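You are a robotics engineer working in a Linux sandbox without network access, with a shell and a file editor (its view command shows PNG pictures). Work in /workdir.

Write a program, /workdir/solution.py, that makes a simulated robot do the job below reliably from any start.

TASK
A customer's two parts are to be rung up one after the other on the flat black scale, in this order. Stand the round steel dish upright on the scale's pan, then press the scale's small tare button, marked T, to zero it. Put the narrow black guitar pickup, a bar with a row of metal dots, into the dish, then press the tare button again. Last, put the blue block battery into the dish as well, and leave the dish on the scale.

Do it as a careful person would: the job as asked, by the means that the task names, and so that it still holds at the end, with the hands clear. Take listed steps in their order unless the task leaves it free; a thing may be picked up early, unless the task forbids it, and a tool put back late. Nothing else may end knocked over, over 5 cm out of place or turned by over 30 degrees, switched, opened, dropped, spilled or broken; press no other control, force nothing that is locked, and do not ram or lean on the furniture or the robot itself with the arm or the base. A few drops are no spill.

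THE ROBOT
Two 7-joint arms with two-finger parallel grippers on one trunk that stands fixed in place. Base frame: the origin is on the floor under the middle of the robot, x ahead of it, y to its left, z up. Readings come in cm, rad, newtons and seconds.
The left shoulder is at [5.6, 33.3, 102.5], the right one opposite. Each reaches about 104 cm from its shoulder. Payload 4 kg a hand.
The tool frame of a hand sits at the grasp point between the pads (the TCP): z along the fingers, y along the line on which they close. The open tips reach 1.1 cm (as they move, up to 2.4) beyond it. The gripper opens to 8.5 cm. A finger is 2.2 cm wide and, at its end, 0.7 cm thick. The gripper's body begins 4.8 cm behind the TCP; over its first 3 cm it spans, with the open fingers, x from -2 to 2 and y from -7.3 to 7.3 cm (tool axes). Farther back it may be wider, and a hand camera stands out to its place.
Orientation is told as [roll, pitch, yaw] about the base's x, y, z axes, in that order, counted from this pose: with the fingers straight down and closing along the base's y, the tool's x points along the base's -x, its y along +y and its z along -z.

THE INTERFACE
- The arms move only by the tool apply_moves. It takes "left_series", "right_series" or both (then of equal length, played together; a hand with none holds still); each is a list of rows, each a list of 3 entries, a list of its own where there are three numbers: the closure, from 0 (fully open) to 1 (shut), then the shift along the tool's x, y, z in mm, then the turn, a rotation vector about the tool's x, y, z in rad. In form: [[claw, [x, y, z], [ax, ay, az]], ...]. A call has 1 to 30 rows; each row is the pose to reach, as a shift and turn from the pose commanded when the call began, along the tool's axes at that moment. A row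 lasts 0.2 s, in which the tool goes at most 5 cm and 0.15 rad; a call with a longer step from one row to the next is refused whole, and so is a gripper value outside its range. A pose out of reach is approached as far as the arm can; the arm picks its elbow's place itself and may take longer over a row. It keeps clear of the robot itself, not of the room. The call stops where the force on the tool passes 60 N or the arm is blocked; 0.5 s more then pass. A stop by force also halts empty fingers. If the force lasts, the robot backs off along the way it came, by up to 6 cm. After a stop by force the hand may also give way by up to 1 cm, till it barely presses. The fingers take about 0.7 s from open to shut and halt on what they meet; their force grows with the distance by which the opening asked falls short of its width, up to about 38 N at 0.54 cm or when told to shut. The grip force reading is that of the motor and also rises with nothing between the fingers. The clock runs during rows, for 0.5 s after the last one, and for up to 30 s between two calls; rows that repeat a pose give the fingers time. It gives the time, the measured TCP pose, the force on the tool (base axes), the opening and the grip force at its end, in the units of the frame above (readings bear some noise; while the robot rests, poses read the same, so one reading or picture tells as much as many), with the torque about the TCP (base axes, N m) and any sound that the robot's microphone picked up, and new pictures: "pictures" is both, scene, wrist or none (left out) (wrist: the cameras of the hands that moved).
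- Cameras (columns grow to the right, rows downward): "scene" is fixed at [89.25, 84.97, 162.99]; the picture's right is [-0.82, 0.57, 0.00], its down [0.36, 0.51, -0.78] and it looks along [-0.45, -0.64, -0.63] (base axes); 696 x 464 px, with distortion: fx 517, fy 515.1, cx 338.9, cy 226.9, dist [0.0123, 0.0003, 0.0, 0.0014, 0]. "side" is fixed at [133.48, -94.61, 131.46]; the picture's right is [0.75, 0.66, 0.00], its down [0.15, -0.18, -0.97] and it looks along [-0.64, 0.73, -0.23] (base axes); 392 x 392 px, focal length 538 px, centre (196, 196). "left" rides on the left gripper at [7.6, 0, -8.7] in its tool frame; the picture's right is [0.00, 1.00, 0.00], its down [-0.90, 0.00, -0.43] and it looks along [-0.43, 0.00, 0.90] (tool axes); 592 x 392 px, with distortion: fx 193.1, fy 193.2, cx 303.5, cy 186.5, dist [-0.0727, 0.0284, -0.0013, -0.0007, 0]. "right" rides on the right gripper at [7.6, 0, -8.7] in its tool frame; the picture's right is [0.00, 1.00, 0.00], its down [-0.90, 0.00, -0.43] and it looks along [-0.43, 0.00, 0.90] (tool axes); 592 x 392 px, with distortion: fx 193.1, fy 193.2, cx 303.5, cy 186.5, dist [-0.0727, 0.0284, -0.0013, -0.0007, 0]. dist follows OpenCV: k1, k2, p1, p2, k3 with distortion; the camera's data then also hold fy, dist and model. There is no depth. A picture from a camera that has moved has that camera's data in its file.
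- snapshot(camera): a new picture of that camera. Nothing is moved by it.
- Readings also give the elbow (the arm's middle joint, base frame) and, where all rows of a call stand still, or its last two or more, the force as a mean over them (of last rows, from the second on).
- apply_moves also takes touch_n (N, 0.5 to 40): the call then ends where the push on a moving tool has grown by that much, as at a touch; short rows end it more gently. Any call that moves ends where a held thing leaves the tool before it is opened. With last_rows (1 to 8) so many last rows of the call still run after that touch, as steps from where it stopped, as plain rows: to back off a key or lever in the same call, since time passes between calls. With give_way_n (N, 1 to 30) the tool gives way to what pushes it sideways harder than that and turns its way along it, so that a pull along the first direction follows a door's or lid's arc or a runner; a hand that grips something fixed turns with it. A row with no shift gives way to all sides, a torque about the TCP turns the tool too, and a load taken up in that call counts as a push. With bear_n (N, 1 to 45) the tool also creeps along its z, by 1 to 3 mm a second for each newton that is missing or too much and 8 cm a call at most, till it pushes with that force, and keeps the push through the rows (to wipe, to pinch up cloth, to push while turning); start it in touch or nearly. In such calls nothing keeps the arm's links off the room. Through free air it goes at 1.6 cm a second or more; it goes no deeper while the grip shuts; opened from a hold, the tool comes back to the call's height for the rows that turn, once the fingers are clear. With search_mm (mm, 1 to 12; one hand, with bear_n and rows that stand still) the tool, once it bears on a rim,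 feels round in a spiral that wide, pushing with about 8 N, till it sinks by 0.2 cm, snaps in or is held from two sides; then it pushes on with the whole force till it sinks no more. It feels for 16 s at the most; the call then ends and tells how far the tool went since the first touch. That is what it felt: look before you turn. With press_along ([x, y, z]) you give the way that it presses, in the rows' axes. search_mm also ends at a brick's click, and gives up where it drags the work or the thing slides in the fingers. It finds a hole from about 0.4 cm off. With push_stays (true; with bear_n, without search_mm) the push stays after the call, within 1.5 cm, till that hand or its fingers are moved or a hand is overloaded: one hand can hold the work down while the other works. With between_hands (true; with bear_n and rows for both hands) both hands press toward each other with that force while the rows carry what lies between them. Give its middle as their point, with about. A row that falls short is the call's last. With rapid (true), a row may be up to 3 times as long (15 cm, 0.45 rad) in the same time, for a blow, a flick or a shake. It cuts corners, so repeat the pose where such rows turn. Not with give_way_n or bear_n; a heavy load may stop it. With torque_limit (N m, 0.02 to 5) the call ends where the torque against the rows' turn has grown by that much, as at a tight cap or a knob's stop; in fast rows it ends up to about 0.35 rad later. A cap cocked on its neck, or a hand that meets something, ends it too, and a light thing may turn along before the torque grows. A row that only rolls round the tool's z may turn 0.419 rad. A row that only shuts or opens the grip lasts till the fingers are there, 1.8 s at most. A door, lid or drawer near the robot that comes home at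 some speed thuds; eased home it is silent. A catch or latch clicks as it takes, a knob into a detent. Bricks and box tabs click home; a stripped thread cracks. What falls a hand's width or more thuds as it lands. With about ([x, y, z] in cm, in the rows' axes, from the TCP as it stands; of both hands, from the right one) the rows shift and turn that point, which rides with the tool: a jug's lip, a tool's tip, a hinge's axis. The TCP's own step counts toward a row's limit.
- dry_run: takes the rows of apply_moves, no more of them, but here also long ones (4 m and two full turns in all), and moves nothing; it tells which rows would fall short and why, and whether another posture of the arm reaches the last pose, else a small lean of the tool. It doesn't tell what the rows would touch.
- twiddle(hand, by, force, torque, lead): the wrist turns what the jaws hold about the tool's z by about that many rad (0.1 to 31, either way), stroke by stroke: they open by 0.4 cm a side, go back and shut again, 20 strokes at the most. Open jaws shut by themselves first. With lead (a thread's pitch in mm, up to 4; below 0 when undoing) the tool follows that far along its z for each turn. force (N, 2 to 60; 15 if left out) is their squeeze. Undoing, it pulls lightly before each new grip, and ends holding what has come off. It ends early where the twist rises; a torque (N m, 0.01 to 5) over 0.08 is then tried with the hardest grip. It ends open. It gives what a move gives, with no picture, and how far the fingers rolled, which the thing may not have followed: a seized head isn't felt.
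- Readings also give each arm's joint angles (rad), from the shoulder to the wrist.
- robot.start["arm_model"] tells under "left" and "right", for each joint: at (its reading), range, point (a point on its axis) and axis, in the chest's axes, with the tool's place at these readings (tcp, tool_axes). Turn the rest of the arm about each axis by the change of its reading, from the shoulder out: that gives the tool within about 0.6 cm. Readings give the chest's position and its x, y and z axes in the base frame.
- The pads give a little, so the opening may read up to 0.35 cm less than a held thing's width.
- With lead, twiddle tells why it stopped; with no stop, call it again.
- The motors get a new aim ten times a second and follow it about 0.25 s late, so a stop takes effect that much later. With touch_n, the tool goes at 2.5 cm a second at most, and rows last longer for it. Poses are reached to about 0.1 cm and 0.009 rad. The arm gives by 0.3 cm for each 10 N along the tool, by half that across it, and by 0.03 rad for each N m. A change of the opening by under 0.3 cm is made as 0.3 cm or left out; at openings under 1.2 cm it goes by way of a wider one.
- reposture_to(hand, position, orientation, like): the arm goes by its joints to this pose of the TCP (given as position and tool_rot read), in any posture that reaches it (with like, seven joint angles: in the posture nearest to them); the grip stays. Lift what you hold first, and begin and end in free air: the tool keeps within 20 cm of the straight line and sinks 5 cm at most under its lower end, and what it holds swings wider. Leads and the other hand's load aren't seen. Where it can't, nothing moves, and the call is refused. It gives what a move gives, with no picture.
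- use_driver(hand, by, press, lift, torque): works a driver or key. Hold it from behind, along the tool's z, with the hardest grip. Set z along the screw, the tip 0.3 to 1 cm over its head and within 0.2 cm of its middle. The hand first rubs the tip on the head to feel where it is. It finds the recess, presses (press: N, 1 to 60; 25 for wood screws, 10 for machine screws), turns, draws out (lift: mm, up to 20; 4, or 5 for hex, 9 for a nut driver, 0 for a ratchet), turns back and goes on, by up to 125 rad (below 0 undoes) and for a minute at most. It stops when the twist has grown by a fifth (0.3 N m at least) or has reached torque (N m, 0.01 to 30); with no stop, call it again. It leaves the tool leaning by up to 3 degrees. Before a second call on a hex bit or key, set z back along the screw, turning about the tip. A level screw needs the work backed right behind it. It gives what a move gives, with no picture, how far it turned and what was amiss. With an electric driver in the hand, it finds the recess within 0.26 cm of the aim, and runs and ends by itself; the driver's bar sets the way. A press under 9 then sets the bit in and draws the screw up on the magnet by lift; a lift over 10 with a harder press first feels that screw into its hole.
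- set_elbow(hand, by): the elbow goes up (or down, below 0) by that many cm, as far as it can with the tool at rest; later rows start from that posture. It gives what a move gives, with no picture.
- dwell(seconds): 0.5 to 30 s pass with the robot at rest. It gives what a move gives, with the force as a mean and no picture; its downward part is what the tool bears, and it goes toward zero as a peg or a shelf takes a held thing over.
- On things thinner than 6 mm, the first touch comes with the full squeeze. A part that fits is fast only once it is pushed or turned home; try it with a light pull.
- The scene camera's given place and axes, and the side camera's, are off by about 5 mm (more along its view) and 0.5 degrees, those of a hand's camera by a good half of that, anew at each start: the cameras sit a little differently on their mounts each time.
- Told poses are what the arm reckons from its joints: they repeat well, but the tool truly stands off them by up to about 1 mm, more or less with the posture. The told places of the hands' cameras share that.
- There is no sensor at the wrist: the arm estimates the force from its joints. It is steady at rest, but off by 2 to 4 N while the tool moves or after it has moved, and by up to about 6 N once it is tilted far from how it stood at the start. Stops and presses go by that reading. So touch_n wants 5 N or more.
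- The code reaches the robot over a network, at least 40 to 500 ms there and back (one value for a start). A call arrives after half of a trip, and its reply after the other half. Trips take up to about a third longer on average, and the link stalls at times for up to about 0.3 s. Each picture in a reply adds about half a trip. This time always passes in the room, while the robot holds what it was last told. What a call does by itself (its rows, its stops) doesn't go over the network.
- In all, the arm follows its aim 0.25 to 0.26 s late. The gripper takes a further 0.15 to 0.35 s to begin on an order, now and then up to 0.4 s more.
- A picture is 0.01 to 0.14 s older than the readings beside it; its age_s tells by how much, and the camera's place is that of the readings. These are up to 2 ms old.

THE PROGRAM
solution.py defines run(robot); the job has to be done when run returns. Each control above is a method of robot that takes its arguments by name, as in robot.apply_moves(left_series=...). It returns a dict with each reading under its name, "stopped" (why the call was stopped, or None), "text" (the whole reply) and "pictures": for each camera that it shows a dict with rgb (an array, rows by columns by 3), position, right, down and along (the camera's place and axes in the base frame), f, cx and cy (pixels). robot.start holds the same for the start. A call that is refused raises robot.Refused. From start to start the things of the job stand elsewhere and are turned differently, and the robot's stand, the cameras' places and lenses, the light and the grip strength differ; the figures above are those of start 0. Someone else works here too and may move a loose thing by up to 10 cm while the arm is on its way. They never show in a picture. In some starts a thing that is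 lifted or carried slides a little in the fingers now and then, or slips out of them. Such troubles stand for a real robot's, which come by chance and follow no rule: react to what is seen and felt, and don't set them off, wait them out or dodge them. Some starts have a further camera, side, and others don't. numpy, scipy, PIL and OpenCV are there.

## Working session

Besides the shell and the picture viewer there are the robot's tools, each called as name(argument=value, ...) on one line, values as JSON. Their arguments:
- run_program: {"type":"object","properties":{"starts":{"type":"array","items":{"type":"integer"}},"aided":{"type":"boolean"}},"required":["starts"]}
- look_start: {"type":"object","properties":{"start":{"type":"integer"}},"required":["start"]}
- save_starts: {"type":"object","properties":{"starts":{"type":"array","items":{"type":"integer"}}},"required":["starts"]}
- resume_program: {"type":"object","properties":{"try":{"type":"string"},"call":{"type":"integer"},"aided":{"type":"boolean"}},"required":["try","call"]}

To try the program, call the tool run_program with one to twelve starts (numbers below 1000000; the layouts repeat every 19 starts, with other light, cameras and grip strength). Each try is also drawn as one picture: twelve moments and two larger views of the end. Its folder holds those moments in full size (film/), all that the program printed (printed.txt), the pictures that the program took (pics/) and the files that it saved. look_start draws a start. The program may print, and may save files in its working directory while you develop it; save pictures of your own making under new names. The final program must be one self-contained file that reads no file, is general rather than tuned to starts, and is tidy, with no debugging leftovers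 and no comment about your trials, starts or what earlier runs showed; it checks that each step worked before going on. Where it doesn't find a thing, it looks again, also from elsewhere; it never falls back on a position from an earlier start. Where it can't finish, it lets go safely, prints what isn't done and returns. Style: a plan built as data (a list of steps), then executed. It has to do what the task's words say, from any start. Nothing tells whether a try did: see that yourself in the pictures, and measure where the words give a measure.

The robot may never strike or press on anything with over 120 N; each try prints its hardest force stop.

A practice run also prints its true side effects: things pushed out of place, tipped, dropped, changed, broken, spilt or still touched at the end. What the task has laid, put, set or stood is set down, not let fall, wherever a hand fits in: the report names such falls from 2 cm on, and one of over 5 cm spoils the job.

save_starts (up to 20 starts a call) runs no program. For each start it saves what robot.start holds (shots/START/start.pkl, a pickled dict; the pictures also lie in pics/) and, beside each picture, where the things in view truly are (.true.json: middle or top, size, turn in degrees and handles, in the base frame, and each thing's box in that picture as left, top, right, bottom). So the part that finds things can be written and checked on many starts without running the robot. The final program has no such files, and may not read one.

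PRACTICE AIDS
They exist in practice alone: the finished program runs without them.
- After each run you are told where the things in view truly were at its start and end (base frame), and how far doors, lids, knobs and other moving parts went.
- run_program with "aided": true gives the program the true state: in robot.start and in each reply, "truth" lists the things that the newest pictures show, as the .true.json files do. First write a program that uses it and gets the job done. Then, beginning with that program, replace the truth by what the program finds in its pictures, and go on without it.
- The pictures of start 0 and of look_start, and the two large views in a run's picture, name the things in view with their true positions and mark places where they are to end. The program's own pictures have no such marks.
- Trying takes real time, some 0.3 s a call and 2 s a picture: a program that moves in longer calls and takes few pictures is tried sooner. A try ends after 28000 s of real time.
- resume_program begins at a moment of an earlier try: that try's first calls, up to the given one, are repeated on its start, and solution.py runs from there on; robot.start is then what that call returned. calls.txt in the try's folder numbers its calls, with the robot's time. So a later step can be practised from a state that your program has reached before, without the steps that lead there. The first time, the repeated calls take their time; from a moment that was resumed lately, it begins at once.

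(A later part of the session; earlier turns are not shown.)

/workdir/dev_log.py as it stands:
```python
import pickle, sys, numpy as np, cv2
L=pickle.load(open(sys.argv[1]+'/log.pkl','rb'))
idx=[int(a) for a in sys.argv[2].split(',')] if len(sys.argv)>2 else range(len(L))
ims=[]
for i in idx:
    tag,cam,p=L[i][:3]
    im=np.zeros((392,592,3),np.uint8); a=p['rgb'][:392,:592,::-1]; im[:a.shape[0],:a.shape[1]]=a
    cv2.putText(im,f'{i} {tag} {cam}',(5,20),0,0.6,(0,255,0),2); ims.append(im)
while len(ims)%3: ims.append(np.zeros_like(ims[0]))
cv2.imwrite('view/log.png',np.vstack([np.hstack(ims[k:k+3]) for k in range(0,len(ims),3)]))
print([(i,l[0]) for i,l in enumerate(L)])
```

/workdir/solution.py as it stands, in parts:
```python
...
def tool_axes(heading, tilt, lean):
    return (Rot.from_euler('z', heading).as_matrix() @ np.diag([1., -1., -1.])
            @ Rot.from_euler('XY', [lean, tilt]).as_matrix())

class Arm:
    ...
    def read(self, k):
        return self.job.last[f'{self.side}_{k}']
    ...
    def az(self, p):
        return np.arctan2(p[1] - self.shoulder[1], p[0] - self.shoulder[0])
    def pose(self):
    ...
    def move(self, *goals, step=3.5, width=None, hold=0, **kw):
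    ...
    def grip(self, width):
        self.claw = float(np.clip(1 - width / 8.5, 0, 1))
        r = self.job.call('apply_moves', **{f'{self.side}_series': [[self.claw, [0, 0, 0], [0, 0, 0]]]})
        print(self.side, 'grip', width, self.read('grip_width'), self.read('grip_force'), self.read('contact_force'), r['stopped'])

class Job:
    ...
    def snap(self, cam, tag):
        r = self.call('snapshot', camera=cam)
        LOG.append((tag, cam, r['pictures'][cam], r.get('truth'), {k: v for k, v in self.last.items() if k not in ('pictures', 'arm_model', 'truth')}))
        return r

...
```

```bash
cd /workdir; for r in runs/00[456]_*; do echo $r; grep -E '^(LIFT|CARRY|====|left grip 0)|stopped' $r/printed.txt | sed -e "s/'name': 'steel parts dish', //; s/'size': [^y]*//" | cut -c1-200; done
```

```text
runs/004_start0
===== 0.3 94.3 [62.6 49.3 92.2]
left grip 0 0.0 30.8 [-1.2, 1.9, 0.1] None
LIFT {'centre': [67.1, 41.8, 92.2], yaw': -166.0, 'tilt': 0, 'foot_top_z': [90.1, 94.3]} [55.71       47.3        98.35        1.84907333  0.00522574 -0.2949962 ] 0.0 [-0.3, 0.8, 0.4]
CARRY {'centre': [67.1, 41.8, 92.2], yaw': -166.0, 'tilt': 0, 'foot_top_z': [90.1, 94.3]} [55.64       47.25       98.27        1.85565148  0.00314417 -0.30399859] 0.0 [1.1, 0.8, 1.6]
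===== 0.35 94.3 [67.1 41.8 92.2]
left grip 0 0.39 34.6 [1.5, -0.5, 2.0] None
LIFT {'centre': [67.0, 42.1, 96.2], yaw': -162.0, 'tilt': 1, 'foot_top_z': [94.0, 98.4]} [59.92       40.72       98.33        1.71631818 -0.00212753 -0.34799927] 0.44 [0.5, 1.2, -2.7]
CARRY {'centre': [67.0, 42.2, 96.2], yaw': -162.0, 'tilt': 0, 'foot_top_z': [94.0, 98.3]} [59.92       40.91       98.23        1.71959265 -0.         -0.356     ] 0.44 [0.4, 0.1, -2.5]
left goal [59.97 40.77 93.3   1.71  0.   -0.35] got [59.96 40.77 94.24  1.71  0.01 -0.35] F [-0.2, 0.8, -2.0] w 0.39 35.2 j [-0.213, 0.436, -0.098, 1.723, 0.084, 0.632, -1.637] STOP stopped in row 16 
===== 0.4 94.3 [67.1 42.1 92.2]
left grip 0 0.28 33.7 [0.3, 1.5, 0.8] None
LIFT {'centre': [67.2, 42.4, 96.6], yaw': -160.0, 'tilt': 3, 'foot_top_z': [93.9, 99.3]} [59.9        40.99       98.26        1.71159265 -0.         -0.41      ] 0.28 [-1.5, -0.7, -2.6]
left goal [59.98 41.04 98.3   1.72  0.   -0.4 ] got [60.35 53.83 98.34  1.94 -0.   -0.4 ] F [0.3, 0.7, -0.7] w 0.0 30.4 j [-0.387, 0.44, -0.03, 1.581, 0.024, 0.723, -1.592] STOP stopped in row 6 (left
CARRY {'centre': [67.5, 50.4, 92.2], yaw': -153.0, 'tilt': 0, 'foot_top_z': [90.1, 94.3]} [60.35       53.83       98.34        1.94059265 -0.         -0.398     ] 0.0 [0.3, 0.7, -0.7]
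left goal [59.98 41.04 93.3   1.72  0.   -0.4 ] got [60.16 48.93 96.57  1.85  0.   -0.4 ] F [-1.2, -0.9, 1.7] w 0.0 30.1 j [-0.326, 0.422, -0.052, 1.677, 0.031, 0.639, -1.587] STOP stopped in row 20 (
===== 0.33 94.1 [67.4 50.6 92.2]
left grip 0 0.28 32.8 [1.8, 1.3, 0.4] None
LIFT {'centre': [67.3, 50.4, 96.0], yaw': -151.0, 'tilt': 1, 'foot_top_z': [93.7, 98.4]} [60.41       48.59       98.12        1.84992321  0.00210906 -0.32299933] 0.28 [-0.1, -0.1, -1.9]
CARRY {'centre': [67.4, 50.2, 96.1], yaw': -151.0, 'tilt': 1, 'foot_top_z': [93.8, 98.3]} [60.46       48.57       98.01        1.84591207  0.00211263 -0.32799932] 0.28 [-0.8, 0.9, -2.5]
left goal [60.48 48.62 93.1   1.85  0.   -0.33] got [60.54 48.61 94.16  1.85 -0.   -0.34] F [-1.0, 0.3, -0.7] w 0.28 33.8 j [-0.305, 0.485, -0.031, 1.632, 0.017, 0.686, -1.578] STOP stopped in row 16 
runs/004_start1
===== 0.3 94.3 [64.6 22.3 92.2]
left grip 0 0.47 36.7 [0.0, -2.8, 2.7] None
LIFT {'centre': [64.6, 22.7, 95.7], yaw': -158.0, 'tilt': 4, 'foot_top_z': [93.0, 98.5]} [57.54       23.74       98.28        1.39575587 -0.0041657  -0.28299767] 0.47 [-0.4, -1.4, -2.3]
CARRY {'centre': [64.6, 22.5, 95.8], yaw': -154.0, 'tilt': 4, 'foot_top_z': [93.1, 98.5]} [57.61       23.58       98.29        1.3932245  -0.00209743 -0.30599937] 0.35 [0.2, 0.9, -1.3]
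left goal [57.52 23.59 93.3   1.39  0.   -0.3 ] got [57.5  23.46 94.63  1.39  0.01 -0.31] F [-0.2, 0.6, 1.4] w 0.35 35.4 j [0.356, 0.405, 0.236, 1.749, -0.148, 0.691, -1.445] STOP stopped in row 15 (l
===== 0.35 94.3 [64.5 22.6 92.2]
left grip 0 0.28 34.9 [1.0, -2.0, 1.7] None
LIFT {'centre': [64.6, 22.9, 96.1], yaw': -152.0, 'tilt': 1, 'foot_top_z': [93.8, 98.4]} [57.47       23.94       98.29        1.39603466 -0.00425198 -0.34599712] 0.28 [-0.4, -0.8, -2.1]
CARRY {'centre': [64.6, 22.7, 96.1], yaw': -152.0, 'tilt': 1, 'foot_top_z': [93.9, 98.4]} [57.48       23.83       98.23        1.39059265 -0.         -0.356     ] 0.28 [-0.7, -1.2, -1.1]
left goal [57.41 23.86 93.3   1.39  0.   -0.35] got [57.35 23.83 94.75  1.4   0.   -0.35] F [-0.4, -1.1, 0.7] w 0.28 34.3 j [0.358, 0.38, 0.246, 1.798, -0.166, 0.628, -1.428] STOP stopped in row 14 (l
===== 0.4 94.3 [64.6 22.8 92.2]
left grip 0 0.28 34.1 [-0.5, -2.3, 3.2] None
LIFT {'centre': [64.7, 22.9, 96.6], yaw': -151.0, 'tilt': 3, 'foot_top_z': [93.9, 99.3]} [57.46       24.11       98.31        1.40086811 -0.00325987 -0.40199809] 0.28 [0.7, -0.2, -0.1]
CARRY {'centre': [64.7, 22.8, 96.6], yaw': -151.0, 'tilt': 3, 'foot_top_z': [93.9, 99.3]} [57.51       24.05       98.26        1.39688732  0.00434835 -0.40299659] 0.28 [-0.9, -0.4, -0.7]
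left goal [57.51 24.03 93.3   1.4   0.   -0.4 ] got [57.47 24.02 94.1   1.4  -0.   -0.4 ] F [-1.5, -0.6, 1.1] w 0.28 34.1 j [0.346, 0.368, 0.236, 1.866, -0.199, 0.52, -1.386] STOP stopped in row 16 (l
===== 0.33 94.1 [64.8 22.8 92.2]
left grip 0 0.28 34.3 [-0.4, 0.6, 0.0] None
LIFT {'centre': [64.7, 22.8, 96.1], yaw': -151.0, 'tilt': 1, 'foot_top_z': [93.8, 98.4]} [57.69       24.07       98.15        1.39726626 -0.00527266 -0.32299582] 0.28 [0.3, -0.9, -2.6]
CARRY {'centre': [64.7, 22.8, 96.1], yaw': -151.0, 'tilt': 1, 'foot_top_z': [93.9, 98.3]} [57.7        23.95       98.05        1.39889641  0.00211772 -0.3349993 ] 0.28 [-0.8, 1.3, -0.5]
left goal [57.71 24.03 93.1   1.4   0.   -0.33] got [57.71 23.99 94.09  1.4   0.   -0.34] F [1.0, 0.6, 0.6] w 0.28 34.2 j [0.36, 0.401, 0.26, 1.785, -0.187, 0.634, -1.405] STOP stopped in row 17 (left
runs/004_start2
===== 0.3 94.3 [54.8 25.8 92.2]
left grip 0 0.28 29.6 [2.8, 1.3, 2.1] None
LIFT {'centre': [54.6, 25.4, 95.8], yaw': 4.0, 'tilt': 4, 'foot_top_z': [93.1, 98.5]} [47.69       26.84       98.31        1.41759265 -0.         -0.288     ] 0.28 [0.1, -0.1, -2.5]
CARRY {'centre': [54.6, 25.4, 95.9], yaw': 4.0, 'tilt': 3, 'foot_top_z': [93.3, 98.5]} [47.66       26.8        98.28        1.41865478  0.00314318 -0.30299859] 0.28 [0.0, -0.1, -2.7]
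left goal [47.68 26.85 93.3   1.42  0.   -0.3 ] got [47.69 26.87 94.39  1.42  0.   -0.31] F [0.9, -0.7, 0.1] w 0.28 29.4 j [0.082, 0.201, -0.068, 2.056, 0.021, 0.572, -1.581] STOP stopped in row 16 (l
===== 0.35 94.3 [54.7 25.5 92.2]
left grip 0 0.28 29.6 [-1.3, 0.6, 1.3] None
LIFT {'centre': [54.8, 25.5, 96.2], yaw': 4.0, 'tilt': 0, 'foot_top_z': [94.1, 98.4]} [47.64       26.61       98.29        1.4183114  -0.00212523 -0.34499928] 0.28 [-0.1, 0.7, -2.8]
CARRY {'centre': [55.2, 25.5, 95.0], yaw': 5.0, 'tilt': 0, 'foot_top_z': [92.8, 97.2]} [47.62       26.54       98.33        1.42173215 -0.00320912 -0.36299829] 0.28 [-0.6, 0.8, -2.6]
left goal [47.58 26.6  93.3   1.42  0.   -0.35] got [47.57 26.68 95.46  1.42 -0.   -0.36] F [-1.3, 0.2, 2.1] w 0.28 29.4 j [0.099, 0.161, -0.054, 2.084, 0.016, 0.541, -1.583] STOP stopped in row 12 (l
===== 0.4 94.3 [55.2 25.6 92.2]
left grip 0 0.28 29.1 [-0.1, -1.6, 1.0] None
LIFT {'centre': [55.3, 25.5, 96.5], yaw': 5.0, 'tilt': 3, 'foot_top_z': [93.9, 99.2]} [48.05       26.64       98.26        1.42459265 -0.         -0.398     ] 0.28 [1.0, -0.7, -3.1]
CARRY {'centre': [55.5, 25.5, 96.2], yaw': 4.0, 'tilt': 3, 'foot_top_z': [93.7, 98.8]} [48.07       26.63       98.33        1.41859265 -0.         -0.402     ] 0.28 [-0.7, -0.6, -1.7]
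left goal [48.08 26.67 93.3   1.42  0.   -0.4 ] got [48.06 26.73 94.47  1.42  0.   -0.4 ] F [-0.7, -1.0, -0.5] w 0.28 29.6 j [0.119, 0.168, -0.026, 2.138, 0.005, 0.431, -1.571] STOP stopped in row 15 
===== 0.33 94.1 [55.6 25.6 92.2]
left grip 0 0.28 29.2 [0.0, -0.4, 0.9] None
LIFT {'centre': [55.5, 25.5, 96.1], yaw': 4.0, 'tilt': 1, 'foot_top_z': [93.8, 98.4]} [48.47       26.68       98.12        1.42160349 -0.00316572 -0.32499848] 0.28 [-1.1, -0.5, -2.9]
CARRY {'centre': [55.5, 25.5, 96.2], yaw': 4.0, 'tilt': 1, 'foot_top_z': [94.0, 98.4]} [48.46       26.61       98.1         1.41990089  0.00211625 -0.33299931] 0.28 [0.7, -0.2, -1.5]
left goal [48.48 26.66 93.1   1.42  0.   -0.33] got [48.5  26.72 94.09  1.42 -0.   -0.34] F [-0.8, -0.9, 0.1] w 0.28 28.8 j [0.138, 0.209, -0.003, 2.068, -0.003, 0.525, -1.562] STOP stopped in row 16 
```

```bash
cd /workdir; python3 - <<'E'
lib=open('dev_lib.txt').read()
open('solution.py','w').write(lib+'''
T = 0.445
B = 90.1
def reach(A, q):
    return np.linalg.norm(np.array(q[:3]) - 31 * tool_axes(*q[3:])[:, 2] - A.shoulder)
def up(q, d):
    return np.array(q, float) + [0, 0, d, 0, 0, 0]
def back(q, d):
    return np.array(q, float) - np.r_[d * tool_axes(*q[3:])[:, 2], 0, 0, 0]
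def look(J, A, c, z, ahead, tag):
    a = A.az(c); u = np.array([np.cos(a), np.sin(a)])
    q = np.r_[np.array(c[:2]) - ahead * u, z, a, T, 0]
    while reach(A, q) > 71: q[:2] -= u
    p = A.pose()
    A.move(q, width=8.5)
    J.snap(A.side, tag)
def wrap(a): return (a + np.pi) % (2 * np.pi) - np.pi
def C(J, n): return np.array(J.truth[n].get('centre') or J.truth[n]['top'])
DISH, PAN, BUT = 'steel parts dish', 'kitchen scale pan', 'kitchen scale tare button'

def dish(J, L):
    def rim(c, z):
        a = L.az(c)
        return np.array([c[0] - 7.2 * np.cos(a), c[1] - 7.2 * np.sin(a), z, a + np.pi / 2, 0, -0.35])
    look(J, L, C(J, PAN), 105, 13, 'scale')
    for attempt in range(5):
        look(J, L, C(J, DISH), 104, 9, 'dish')
        d = C(J, DISH); q = rim(d, d[2] + 2.0)
        L.move(back(q, 4.5), width=3.5); J.snap('left', 'hoverdish')
        if np.linalg.norm(C(J, DISH) - d) > 0.3:
            print('EVENT moved at hover', d, C(J, DISH)); continue
        L.move(q, step=0.5, touch_n=8); J.snap('left', 'atdish')
        if np.linalg.norm(C(J, DISH) - d) > 0.3:
            print('EVENT moved at grasp', d, C(J, DISH)); L.move(back(q, 5)); continue
        L.grip(0)
        q = q.copy(); q[2] = 98.8
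        r = L.move(q, step=1.5); J.snap('left', 'liftdish')
        print('HELD', C(J, DISH) - L.pose()[:3], J.truth[DISH])
        g = rim(C(J, PAN), 98.8)
        if not r['stopped']:
            r = L.move(g, step=2.5); J.snap('left', 'overpan'); J.snap('right', 'overpan_other')
            print('HELD', C(J, DISH) - L.pose()[:3], J.truth[DISH])
        if r['stopped']:
            print('EVENT', r['stopped'], J.truth[DISH]); L.move(up(L.pose(), 5)); continue
        L.move(up(g, -3.6), step=0.25, touch_n=6)
        L.grip(3)
        L.move(back(L.pose(), 5))
        look(J, L, C(J, PAN), 106, 13, 'dishonscale')
        print('PLACED', J.truth[DISH])
        break
    L.move([50, 36, 116, 0, T, 0])

def tare(J, R):
    b = np.array(J.truth[BUT]['handles'][0])
    look(J, R, b + [0, 3, 0], 102, 5, 'button')
    q = np.r_[b[:2], b[2] + 2.4, 0, 0, 0]
    R.move(up(q, 3.5), width=0, hold=3); J.snap('right', 'prebutton')
    R.move(up(q, 0.8))
    r = R.move(up(q, -0.8), step=0.15, touch_n=6); J.snap('right', 'press')
    print('PRESS', J.truth[BUT], [l for l in r['text'].split(chr(10)) if 'sound' in l], list(r))
    R.move(up(q, 4))
    look(J, R, b + [0, 3, 0], 102, 5, 'tared')

def part(J, R, name, side):
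    for attempt in range(5):
        look(J, R, C(J, name), 103, 7, 'look ' + name)
        t = J.truth[name]; c = C(J, name); h = t['foot_top_z'][1] - t['foot_top_z'][0]
        print('PART', t)
        a = R.az(c); head = a + wrap(2 * (np.radians(t['yaw']) - a)) / 2
        d = C(J, DISH); ad = R.az(d)
        spot = d[:2] + side * 2.4 * np.array([-np.sin(ad), np.cos(ad)])
        for tilt in np.arange(0, 0.6, 0.05):
            low = 2.4 * np.cos(tilt) + 1.1 * np.sin(tilt)
            off = 1.2 if h < 3 else 1.0
            z = t['foot_top_z'][0] + low + (0.25 if h < 3 else 1.0)
            q = np.r_[c[:2] - off * np.sin(tilt) * np.array([np.cos(head), np.sin(head)]), z, head, tilt, 0]
            g = np.r_[spot - off * np.sin(tilt) * np.array([np.cos(ad), np.sin(ad)]), z - t['foot_top_z'][0] + 93.25, ad, tilt, 0]
            if reach(R, up(q, 5)) < 71.5 and reach(R, up(g, 5)) < 70.5: break
        R.move(up(q, 5.5), width=5); J.snap('right', 'hover ' + name)
        if np.linalg.norm(C(J, name) - c) > 0.3:
            print('EVENT moved at hover', c, C(J, name)); continue
        R.move(q, step=0.5, touch_n=8); J.snap('right', 'at ' + name)
        if np.linalg.norm(C(J, name) - c) > 0.3:
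            print('EVENT moved at grasp', c, C(J, name)); R.move(up(q, 6)); continue
        R.grip(0)
        print('HELD0', R.R().T @ (C(J, name) - R.pose()[:3]), J.truth[name])
        r = R.move(up(q, 8), step=2); J.snap('right', 'lift ' + name)
        print('HELD', R.R().T @ (C(J, name) - R.pose()[:3]), J.truth[name])
        if not r['stopped']:
            r = R.move(up(g, 4.9), step=2.5); J.snap('right', 'over ' + name)
            print('HELD', R.R().T @ (C(J, name) - R.pose()[:3]), J.truth[name])
        if r['stopped'] or R.read('grip_width') < 1:
            print('EVENT', r['stopped'], J.truth[name]); R.move(up(R.pose(), 3)); J.snap('scene', 'slipped'); continue
        r = R.move(up(g, -1), step=0.25, touch_n=6)
        R.grip(R.read('grip_width') + 1.2)
        R.move(up(R.pose(), 6))
        look(J, R, C(J, PAN), 106, 11, 'in ' + name)
        print('PLACED', J.truth[name])
        break

def main(robot):
    J = Job(robot)
    L, R = Arm(J, 'left'), Arm(J, 'right')
    for A, y in ((L, 36), (R, -30)):
        q = A.pose()
        A.move([q[0] + 4, y, 118, q[3] / 2, 0, 0], [50, y, 116, 0, T, 0])
        J.snap(A.side, 'survey')
    dish(J, L)
    tare(J, R)
    part(J, R, 'spare guitar pickup', 1)
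    tare(J, R)
    part(J, R, 'block battery', -1)
    R.move([50, -30, 116, 0, T, 0])
''')
E
```

```text
(no output)
```

run_program(starts=[0], aided=true)

```text
start 0: the program ran to its end; ended at 201 s after 122 calls; force stops 0; side effects: none; picture: runs/005_start0/film.png
truly, at the start (base frame, cm): steel parts dish middle [62.6, 49.3, 92.2], turned -168.0 degrees; kitchen scale pan top [69.8, 5.0, 91.9], turned -90.0 degrees; kitchen scale tare button middle [59.4, -0.5, 92.0], slid to -0.0 (shut 0.0, open 0.2); spare guitar pickup middle [71.0, -14.8, 90.9], turned -15.0 degrees; block battery middle [71.3, -36.4, 92.5], turned 145.0 degrees
truly, at the end (base frame, cm): steel parts dish middle [69.7, 4.8, 94.0], turned 151.0 degrees; kitchen scale pan top [69.8, 5.0, 91.9], turned -90.0 degrees; kitchen scale tare button middle [59.4, -0.5, 92.0], slid to -0.0 (shut 0.0, open 0.2); spare guitar pickup middle [68.2, 7.4, 94.1], turned 26.0 degrees; block battery middle [70.9, 2.8, 94.2], turned -149.0 degrees; kitchen scale middle [68.0, 5.0, 91.0], turned -90.0 degrees; loose guitar neck middle [82.4, 56.5, 91.2], turned -89.0 degrees
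truly, parts that move: kitchen scale tare button slides from 0 (shut) to 2 (open) mm: -0 at the start, -0 to 1.6 on the way, -0 at the end; white jig wire turns from -8 (shut) to 22 (open) degrees: 12 at the start, 12 to 12 on the way, 12 at the end
lock battery', 'centre': [76.6, -28.3, 91.0], 'size': [2.6, 1.8, 4.8], 'yaw': -114.0, 'tilt': 90, 'foot_top_z': [90.1, 91.8]}
right goal [ 76.43 -28.68  98.48   1.15   0.35   0.  ] got [ 76.46 -28.54  98.43   1.15   0.35  -0.  ] F [1.4, -0.7, 0.7] w 4.99 0.0 j [-0.152, 0.998, -0.309, 0.532, -0.059, 1.487, 1.152] STOP 
right goal [ 76.43 -28.68  92.98   1.15   0.35   0.  ] got [ 76.43 -28.72  92.97   1.15   0.35   0.  ] F [1.7, -0.3, 1.3] w 4.99 0.1 j [-0.176, 1.007, -0.312, 0.695, -0.059, 1.323, 1.182] STOP 
right grip 0 4.83 37.3 [1.9, -0.3, 1.4] None
HELD0 [-0.25159295 -0.02106299  2.01542981] {'name': 'block battery', 'centre': [76.6, -28.3, 91.0], 'size': [2.6, 1.8, 4.8], 'yaw': -114.0, 'tilt': 90, 'foot_top_z': [90.1, 91.9]}
right goal [ 76.43 -28.68 100.98   1.15   0.35   0.  ] got [ 76.47 -28.8  100.89   1.16   0.35   0.  ] F [0.9, -1.4, -1.1] w 4.83 36.9 j [-0.141, 1.021, -0.307, 0.401, -0.061, 1.599, 1.145] STOP 
HELD [-0.20128356 -0.07251063  2.04480491] {'name': 'block battery', 'centre': [76.6, -28.3, 98.9], 'size': [2.6, 1.8, 4.8], 'yaw': -113.0, 'tilt': 90, 'foot_top_z': [98.0, 99.8]}
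right goal [ 70.57   2.53 101.03   0.54   0.35   0.  ] got [ 70.68   2.57 101.15   0.53   0.35  -0.  ] F [1.3, -1.1, -0.2] w 4.83 37.1 j [0.48, 0.859, -0.052, 0.707, 0.035, 1.227, 0.021] STOP 
HELD [-0.3651258  -0.17596618  2.04829662] {'name': 'block battery', 'centre': [70.9, 2.9, 99.1], 'size': [2.6, 1.8, 4.8], 'yaw': -149.0, 'tilt': 90, 'foot_top_z': [98.2, 100.0]}
right goal [70.57  2.53 95.13  0.54  0.35  0.  ] got [70.6   2.59 96.22  0.54  0.36 -0.  ] F [1.3, -0.2, 1.5] w 4.83 37.0 j [0.475, 0.86, -0.056, 0.862, 0.037, 1.061, 0.021] STOP stopped in row 3 (right hand): the force on the tool changed by as muc
right grip 6.03 6.05 0.0 [0.8, -0.2, 0.4] None
right goal [ 70.56   2.55 102.2    0.54   0.35   0.  ] got [ 70.57   2.51 102.08   0.54   0.35   0.  ] F [1.5, -1.4, 0.1] w 6.05 0.1 j [0.475, 0.857, -0.058, 0.681, 0.03, 1.258, 0.026] STOP 
right goal [ 60.35  -0.63 106.     0.54   0.44   0.  ] got [ 60.27  -0.6  106.04   0.53   0.45  -0.  ] F [0.4, 0.2, 1.1] w 8.51 0.1 j [0.496, 0.471, -0.07, 1.295, 0.049, 0.93, -0.035] STOP 
PLACED {'name': 'block battery', 'centre': [70.9, 2.8, 94.2], 'size': [2.6, 1.8, 4.8], 'yaw': -149.0, 'tilt': 90, 'foot_top_z': [93.3, 95.0]}
right goal [ 50.   -30.   116.     0.     0.44   0.  ] got [ 50.   -30.04 116.03  -0.     0.45   0.  ] F [1.6, -0.7, 1.7] w 8.51 0.0 j [0.232, -0.021, 0.14, 1.611, 0.045, 1.107, -0.105] STOP
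```

```bash
cd /workdir; r=$(ls -d runs/* | tail -1); echo $r; grep -E '^(HELD|EVENT|PLACED|PRESS|PART|.* grip 0)|stopped' $r/printed.txt | sed -e "s/'name': //; s/'size': [^y]*//" | cut -c1-220; grep PRESS $r/printed.txt | head -1; python3 dev_log.py $r 14,15,16,17,18,19,20,21,22
```

```text
runs/005_start0
left grip 0 0.48 36.1 [-0.7, 1.8, 0.6] None
HELD [ 6.99  1.8  -1.99] {'steel parts dish', 'centre': [62.7, 49.0, 96.8], yaw': -169.0, 'tilt': 1, 'foot_top_z': [94.6, 99.0]}
HELD [ 6.48 -3.03 -1.99] {'steel parts dish', 'centre': [69.7, 4.9, 96.7], yaw': 151.0, 'tilt': 1, 'foot_top_z': [94.5, 98.9]}
left goal [63.21  7.89 95.2   1.16  0.   -0.35] got [63.17  7.9  96.    1.15 -0.   -0.35] F [-1.4, 0.8, -1.7] w 0.48 36.1 j [0.304, 0.586, -0.178, 1.405, 0.145, 0.806, -1.672] STOP stopped in row 14 (left hand): the forc
PLACED {'steel parts dish', 'centre': [69.7, 4.8, 94.0], yaw': 151.0, 'tilt': 0, 'foot_top_z': [91.9, 96.1]}
right goal [59.4 -0.5 93.8  0.   0.   0. ] got [59.4  -0.53 94.36  0.   -0.    0.  ] F [0.4, -1.0, 1.7] w 0.0 28.0 j [0.578, 0.845, 0.087, 0.89, -0.066, 1.41, -0.508] STOP stopped in row 11 (right hand): the force on the
PRESS {'kitchen scale tare button', 'centre': [59.4, -0.5, 91.9], 'handles': [[59.4, -0.5, 92.0]], 'moves': 'slides', 'axis': [0.0, 0.0, -1.0], 'now': 0.14, 'shut_open': [0.0, 0.2]} [] ['stopped', 'text', 'clock', 'left_
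PART {'spare guitar pickup', 'centre': [71.0, -14.8, 90.9], yaw': -15.0, 'tilt': 0, 'foot_top_z': [90.1, 91.7]}
EVENT moved at grasp [ 71.  -14.8  90.9] [ 66.6 -21.5  90.9]
PART {'spare guitar pickup', 'centre': [66.6, -21.5, 90.9], yaw': -13.0, 'tilt': 0, 'foot_top_z': [90.1, 91.7]}
right grip 0 1.79 37.8 [0.6, -1.3, 2.6] None
HELD0 [-0.31479705 -0.09952948  2.06639703] {'spare guitar pickup', 'centre': [66.6, -21.3, 90.9], yaw': -13.0, 'tilt': 0, 'foot_top_z': [90.1, 91.7]}
right goal [ 66.2  -21.41 100.98  -0.23   0.35   0.  ] got [ 66.14 -21.41 100.93  -0.23   0.35   0.  ] F [1.4, 0.2, 0.4] w 0.0 30.3 j [0.405, 0.539, 0.23, 1.316, 0.037, 0.984, -0.469] STOP stopped in row 5 (right hand): 
HELD [-4.17494455 -3.70454755  9.16333812] {'spare guitar pickup', 'centre': [66.2, -17.6, 90.9], yaw': -28.0, 'tilt': 180, 'foot_top_z': [90.1, 91.7]}
EVENT stopped in row 5 (right hand): the held thing left the tool; the commanded pose is now the measured one {'spare guitar pickup', 'centre': [66.2, -17.6, 90.9], yaw': -28.0, 'tilt': 180, 'foot_top_z': [90.1, 91.7]}
PART {'spare guitar pickup', 'centre': [66.2, -17.6, 90.9], yaw': -28.0, 'tilt': 180, 'foot_top_z': [90.1, 91.7]}
right grip 0 2.21 38.0 [1.1, -1.2, 1.0] None
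HELD0 [-0.31899103 -0.15535023  2.17311091] {'spare guitar pickup', 'centre': [66.3, -17.5, 90.9], yaw': -28.0, 'tilt': 180, 'foot_top_z': [90.1, 91.7]}
HELD [-0.35950364 -0.0912849   2.16437617] {'spare guitar pickup', 'centre': [66.3, -17.5, 98.8], yaw': -28.0, 'tilt': 179, 'foot_top_z': [98.0, 99.7]}
HELD [-0.23576297 -0.13021579  2.16424575] {'spare guitar pickup', 'centre': [68.5, 7.0, 98.9], yaw': 30.0, 'tilt': 179, 'foot_top_z': [98.1, 99.7]}
right goal [68.12  6.65 95.13  0.54  0.35  0.  ] got [68.08  6.72 96.22  0.54  0.35 -0.  ] F [1.2, -0.7, 1.7] w 2.21 37.7 j [0.56, 0.866, -0.035, 0.848, 0.049, 1.079, -0.056] STOP stopped in row 22 (right hand): the forc
PLACED {'spare guitar pickup', 'centre': [68.5, 7.1, 94.1], yaw': 31.0, 'tilt': 180, 'foot_top_z': [93.3, 94.9]}
right goal [59.4 -0.5 93.8  0.   0.   0. ] got [59.46 -0.53 94.37  0.   -0.    0.  ] F [1.5, -0.2, 1.4] w 0.0 27.8 j [0.565, 0.846, 0.063, 0.885, -0.054, 1.412, -0.511] STOP stopped in row 12 (right hand): the force on t
PRESS {'kitchen scale tare button', 'centre': [59.4, -0.5, 91.9], 'handles': [[59.4, -0.5, 92.0]], 'moves': 'slides', 'axis': [0.0, 0.0, -1.0], 'now': 0.13, 'shut_open': [0.0, 0.2]} [] ['stopped', 'text', 'clock', 'left_
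PART {'block battery', 'centre': [71.3, -36.4, 92.5], yaw': 145.0, 'tilt': 0, 'foot_top_z': [90.1, 94.9]}
right grip 0 1.77 37.7 [0.2, -0.9, 1.0] None
HELD0 [-0.22237972 -0.07956346  1.26080011] {'block battery', 'centre': [71.3, -36.3, 92.5], yaw': 144.0, 'tilt': 0, 'foot_top_z': [90.1, 95.0]}
HELD [-0.14718632 -0.11653856  1.25644536] {'block battery', 'centre': [71.3, -36.3, 100.6], yaw': 145.0, 'tilt': 0, 'foot_top_z': [98.1, 103.0]}
right goal [ 70.63   2.56 101.78   0.54   0.35   0.  ] got [ 70.89 -20.33 101.86  -0.14   0.35   0.  ] F [1.4, -0.4, 1.6] w 0.0 30.0 j [0.344, 0.641, 0.188, 1.103, 0.0, 1.075, -0.351] STOP stopped in row 7 (right hand): 
HELD [ 2.69491272  8.15113488 12.4967614 ] {'block battery', 'centre': [76.5, -29.3, 91.0], yaw': -118.0, 'tilt': 90, 'foot_top_z': [90.1, 91.8]}
EVENT stopped in row 7 (right hand): the held thing left the tool; the commanded pose is now the measured one {'block battery', 'centre': [76.5, -29.3, 91.0], yaw': -118.0, 'tilt': 90, 'foot_top_z': [90.1, 91.8]}
PART {'block battery', 'centre': [76.5, -29.3, 91.0], yaw': -118.0, 'tilt': 90, 'foot_top_z': [90.1, 91.8]}
right grip 0 4.83 37.9 [0.1, -0.5, 1.1] None
HELD0 [-0.29053985  0.02933671  2.04392416] {'block battery', 'centre': [76.5, -29.3, 91.0], yaw': -118.0, 'tilt': 90, 'foot_top_z': [90.1, 91.8]}
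right goal [ 76.31 -29.66 100.98   1.08   0.35   0.  ] got [ 76.29 -29.6  100.86   1.09   0.35   0.  ] F [1.2, -0.4, 0.8] w 1.2 1.7 j [-0.154, 0.969, -0.267, 0.511, -0.093, 1.518, 1.101] STOP stopped in row 4 (right hand
HELD [-2.15521489 -0.3320853   9.70826803] {'block battery', 'centre': [76.6, -28.3, 91.0], yaw': -114.0, 'tilt': 90, 'foot_top_z': [90.1, 91.8]}
EVENT stopped in row 4 (right hand): the held thing left the tool; the commanded pose is now the measured one {'block battery', 'centre': [76.6, -28.3, 91.0], yaw': -114.0, 'tilt': 90, 'foot_top_z': [90.1, 91.8]}
PART {'block battery', 'centre': [76.6, -28.3, 91.0], yaw': -114.0, 'tilt': 90, 'foot_top_z': [90.1, 91.8]}
right grip 0 4.83 37.3 [1.9, -0.3, 1.4] None
HELD0 [-0.25159295 -0.02106299  2.01542981] {'block battery', 'centre': [76.6, -28.3, 91.0], yaw': -114.0, 'tilt': 90, 'foot_top_z': [90.1, 91.9]}
HELD [-0.20128356 -0.07251063  2.04480491] {'block battery', 'centre': [76.6, -28.3, 98.9], yaw': -113.0, 'tilt': 90, 'foot_top_z': [98.0, 99.8]}
HELD [-0.3651258  -0.17596618  2.04829662] {'block battery', 'centre': [70.9, 2.9, 99.1], yaw': -149.0, 'tilt': 90, 'foot_top_z': [98.2, 100.0]}
right goal [70.57  2.53 95.13  0.54  0.35  0.  ] got [70.6   2.59 96.22  0.54  0.36 -0.  ] F [1.3, -0.2, 1.5] w 4.83 37.0 j [0.475, 0.86, -0.056, 0.862, 0.037, 1.061, 0.021] STOP stopped in row 3 (right hand): the force 
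PLACED {'block battery', 'centre': [70.9, 2.8, 94.2], yaw': -149.0, 'tilt': 90, 'foot_top_z': [93.3, 95.0]}
PRESS {'name': 'kitchen scale tare button', 'centre': [59.4, -0.5, 91.9], 'handles': [[59.4, -0.5, 92.0]], 'moves': 'slides', 'axis': [0.0, 0.0, -1.0], 'now': 0.14, 'shut_open': [0.0, 0.2]} [] ['stopped', 'text', 'clock', 'left_position', 'left_tool_rot', 'left_contact_force', 'left_torque', 'left_grip_width', 'left_grip_force', 'left_joint angles', 'left_elbow', 'right_position', 'right_tool_rot', 'right_contact_force', 'right_torque', 'right_grip_width', 'right_grip_force', 'right_joint angles', 'right_elbow', "right joints allow a turn about the tool's z of", 'chest position', 'chest axes', 'heard', 'stopped in row 11 (right hand)', 'truth', 'pictures']
[(0, 'survey'), (1, 'survey'), (2, 'scale'), (3, 'dish'), (4, 'hoverdish'), (5, 'atdish'), (6, 'liftdish'), (7, 'overpan'), (8, 'overpan_other'), (9, 'dishonscale'), (10, 'button'), (11, 'prebutton'), (12, 'press'), (13, 'tared'), (14, 'look spare guitar pickup'), (15, 'hover spare guitar pickup'), (16, 'at spare guitar pickup'), (17, 'look spare guitar pickup'), (18, 'hover spare guitar pickup'), (19, 'at spare guitar pickup'), (20, 'lift spare guitar pickup'), (21, 'slipped'), (22, 'look spare guitar pickup'), (23, 'hover spare guitar pickup'), (24, 'at spare guitar pickup'), (25, 'lift spare guitar pickup'), (26, 'over spare guitar pickup'), (27, 'in spare guitar pickup'), (28, 'button'), (29, 'prebutton'), (30, 'press'), (31, 'tared'), (32, 'look block battery'), (33, 'hover block battery'), (34, 'at block battery'), (35, 'lift block battery'), (36, 'over block battery'), (37, 'slipped'), (38, 'look block battery'), (39, 'hover block battery'), (40, 'at block battery'), (41, 'lift block battery'), (42, 'slipped'),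 (43, 'look block battery'), (44, 'hover block battery'), (45, 'at block battery'), (46, 'lift block battery'), (47, 'over block battery'), (48, 'in block battery')]
```

```bash
cd /workdir; python3 -c "
import pickle
L=pickle.load(open('runs/005_start0/log.pkl','rb'))
for l in L:
    if l[0]=='press': print(l[4].get('heard'))
"; grep -i -E 'heard|click|beep' runs/005_start0/calls.txt | head; head -5 runs/005_start0/calls.txt | cut -c1-200; python3 dev_log.py runs/005_start0 6,7,9,10,11,13,17,18,19,22,26,27; cp view/log.png view/log2.png;  python3 dev_log.py runs/005_start0 32,33,34,35,38,39,47,48,28
```

```text
click
click
1 5.1 s apply_moves
2 7.3 s apply_moves
3 7.6 s snapshot
4 12.9 s apply_moves
5 15.1 s apply_moves
[(0, 'survey'), (1, 'survey'), (2, 'scale'), (3, 'dish'), (4, 'hoverdish'), (5, 'atdish'), (6, 'liftdish'), (7, 'overpan'), (8, 'overpan_other'), (9, 'dishonscale'), (10, 'button'), (11, 'prebutton'), (12, 'press'), (13, 'tared'), (14, 'look spare guitar pickup'), (15, 'hover spare guitar pickup'), (16, 'at spare guitar pickup'), (17, 'look spare guitar pickup'), (18, 'hover spare guitar pickup'), (19, 'at spare guitar pickup'), (20, 'lift spare guitar pickup'), (21, 'slipped'), (22, 'look spare guitar pickup'), (23, 'hover spare guitar pickup'), (24, 'at spare guitar pickup'), (25, 'lift spare guitar pickup'), (26, 'over spare guitar pickup'), (27, 'in spare guitar pickup'), (28, 'button'), (29, 'prebutton'), (30, 'press'), (31, 'tared'), (32, 'look block battery'), (33, 'hover block battery'), (34, 'at block battery'), (35, 'lift block battery'), (36, 'over block battery'), (37, 'slipped'), (38, 'look block battery'), (39, 'hover block battery'), (40, 'at block battery'), (41, 'lift block battery'), (42, 'slipped'), (43, 'look block battery'), (44, 'hover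 block battery'), (45, 'at block battery'), (46, 'lift block battery'), (47, 'over block battery'), (48, 'in block battery')]
[(0, 'survey'), (1, 'survey'), (2, 'scale'), (3, 'dish'), (4, 'hoverdish'), (5, 'atdish'), (6, 'liftdish'), (7, 'overpan'), (8, 'overpan_other'), (9, 'dishonscale'), (10, 'button'), (11, 'prebutton'), (12, 'press'), (13, 'tared'), (14, 'look spare guitar pickup'), (15, 'hover spare guitar pickup'), (16, 'at spare guitar pickup'), (17, 'look spare guitar pickup'), (18, 'hover spare guitar pickup'), (19, 'at spare guitar pickup'), (20, 'lift spare guitar pickup'), (21, 'slipped'), (22, 'look spare guitar pickup'), (23, 'hover spare guitar pickup'), (24, 'at spare guitar pickup'), (25, 'lift spare guitar pickup'), (26, 'over spare guitar pickup'), (27, 'in spare guitar pickup'), (28, 'button'), (29, 'prebutton'), (30, 'press'), (31, 'tared'), (32, 'look block battery'), (33, 'hover block battery'), (34, 'at block battery'), (35, 'lift block battery'), (36, 'over block battery'), (37, 'slipped'), (38, 'look block battery'), (39, 'hover block battery'), (40, 'at block battery'), (41, 'lift block battery'), (42, 'slipped'), (43, 'look block battery'), (44, 'hover block battery'), (45, 'at block battery'), (46, 'lift block battery'), (47, 'over block battery'), (48, 'in block battery')]
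```

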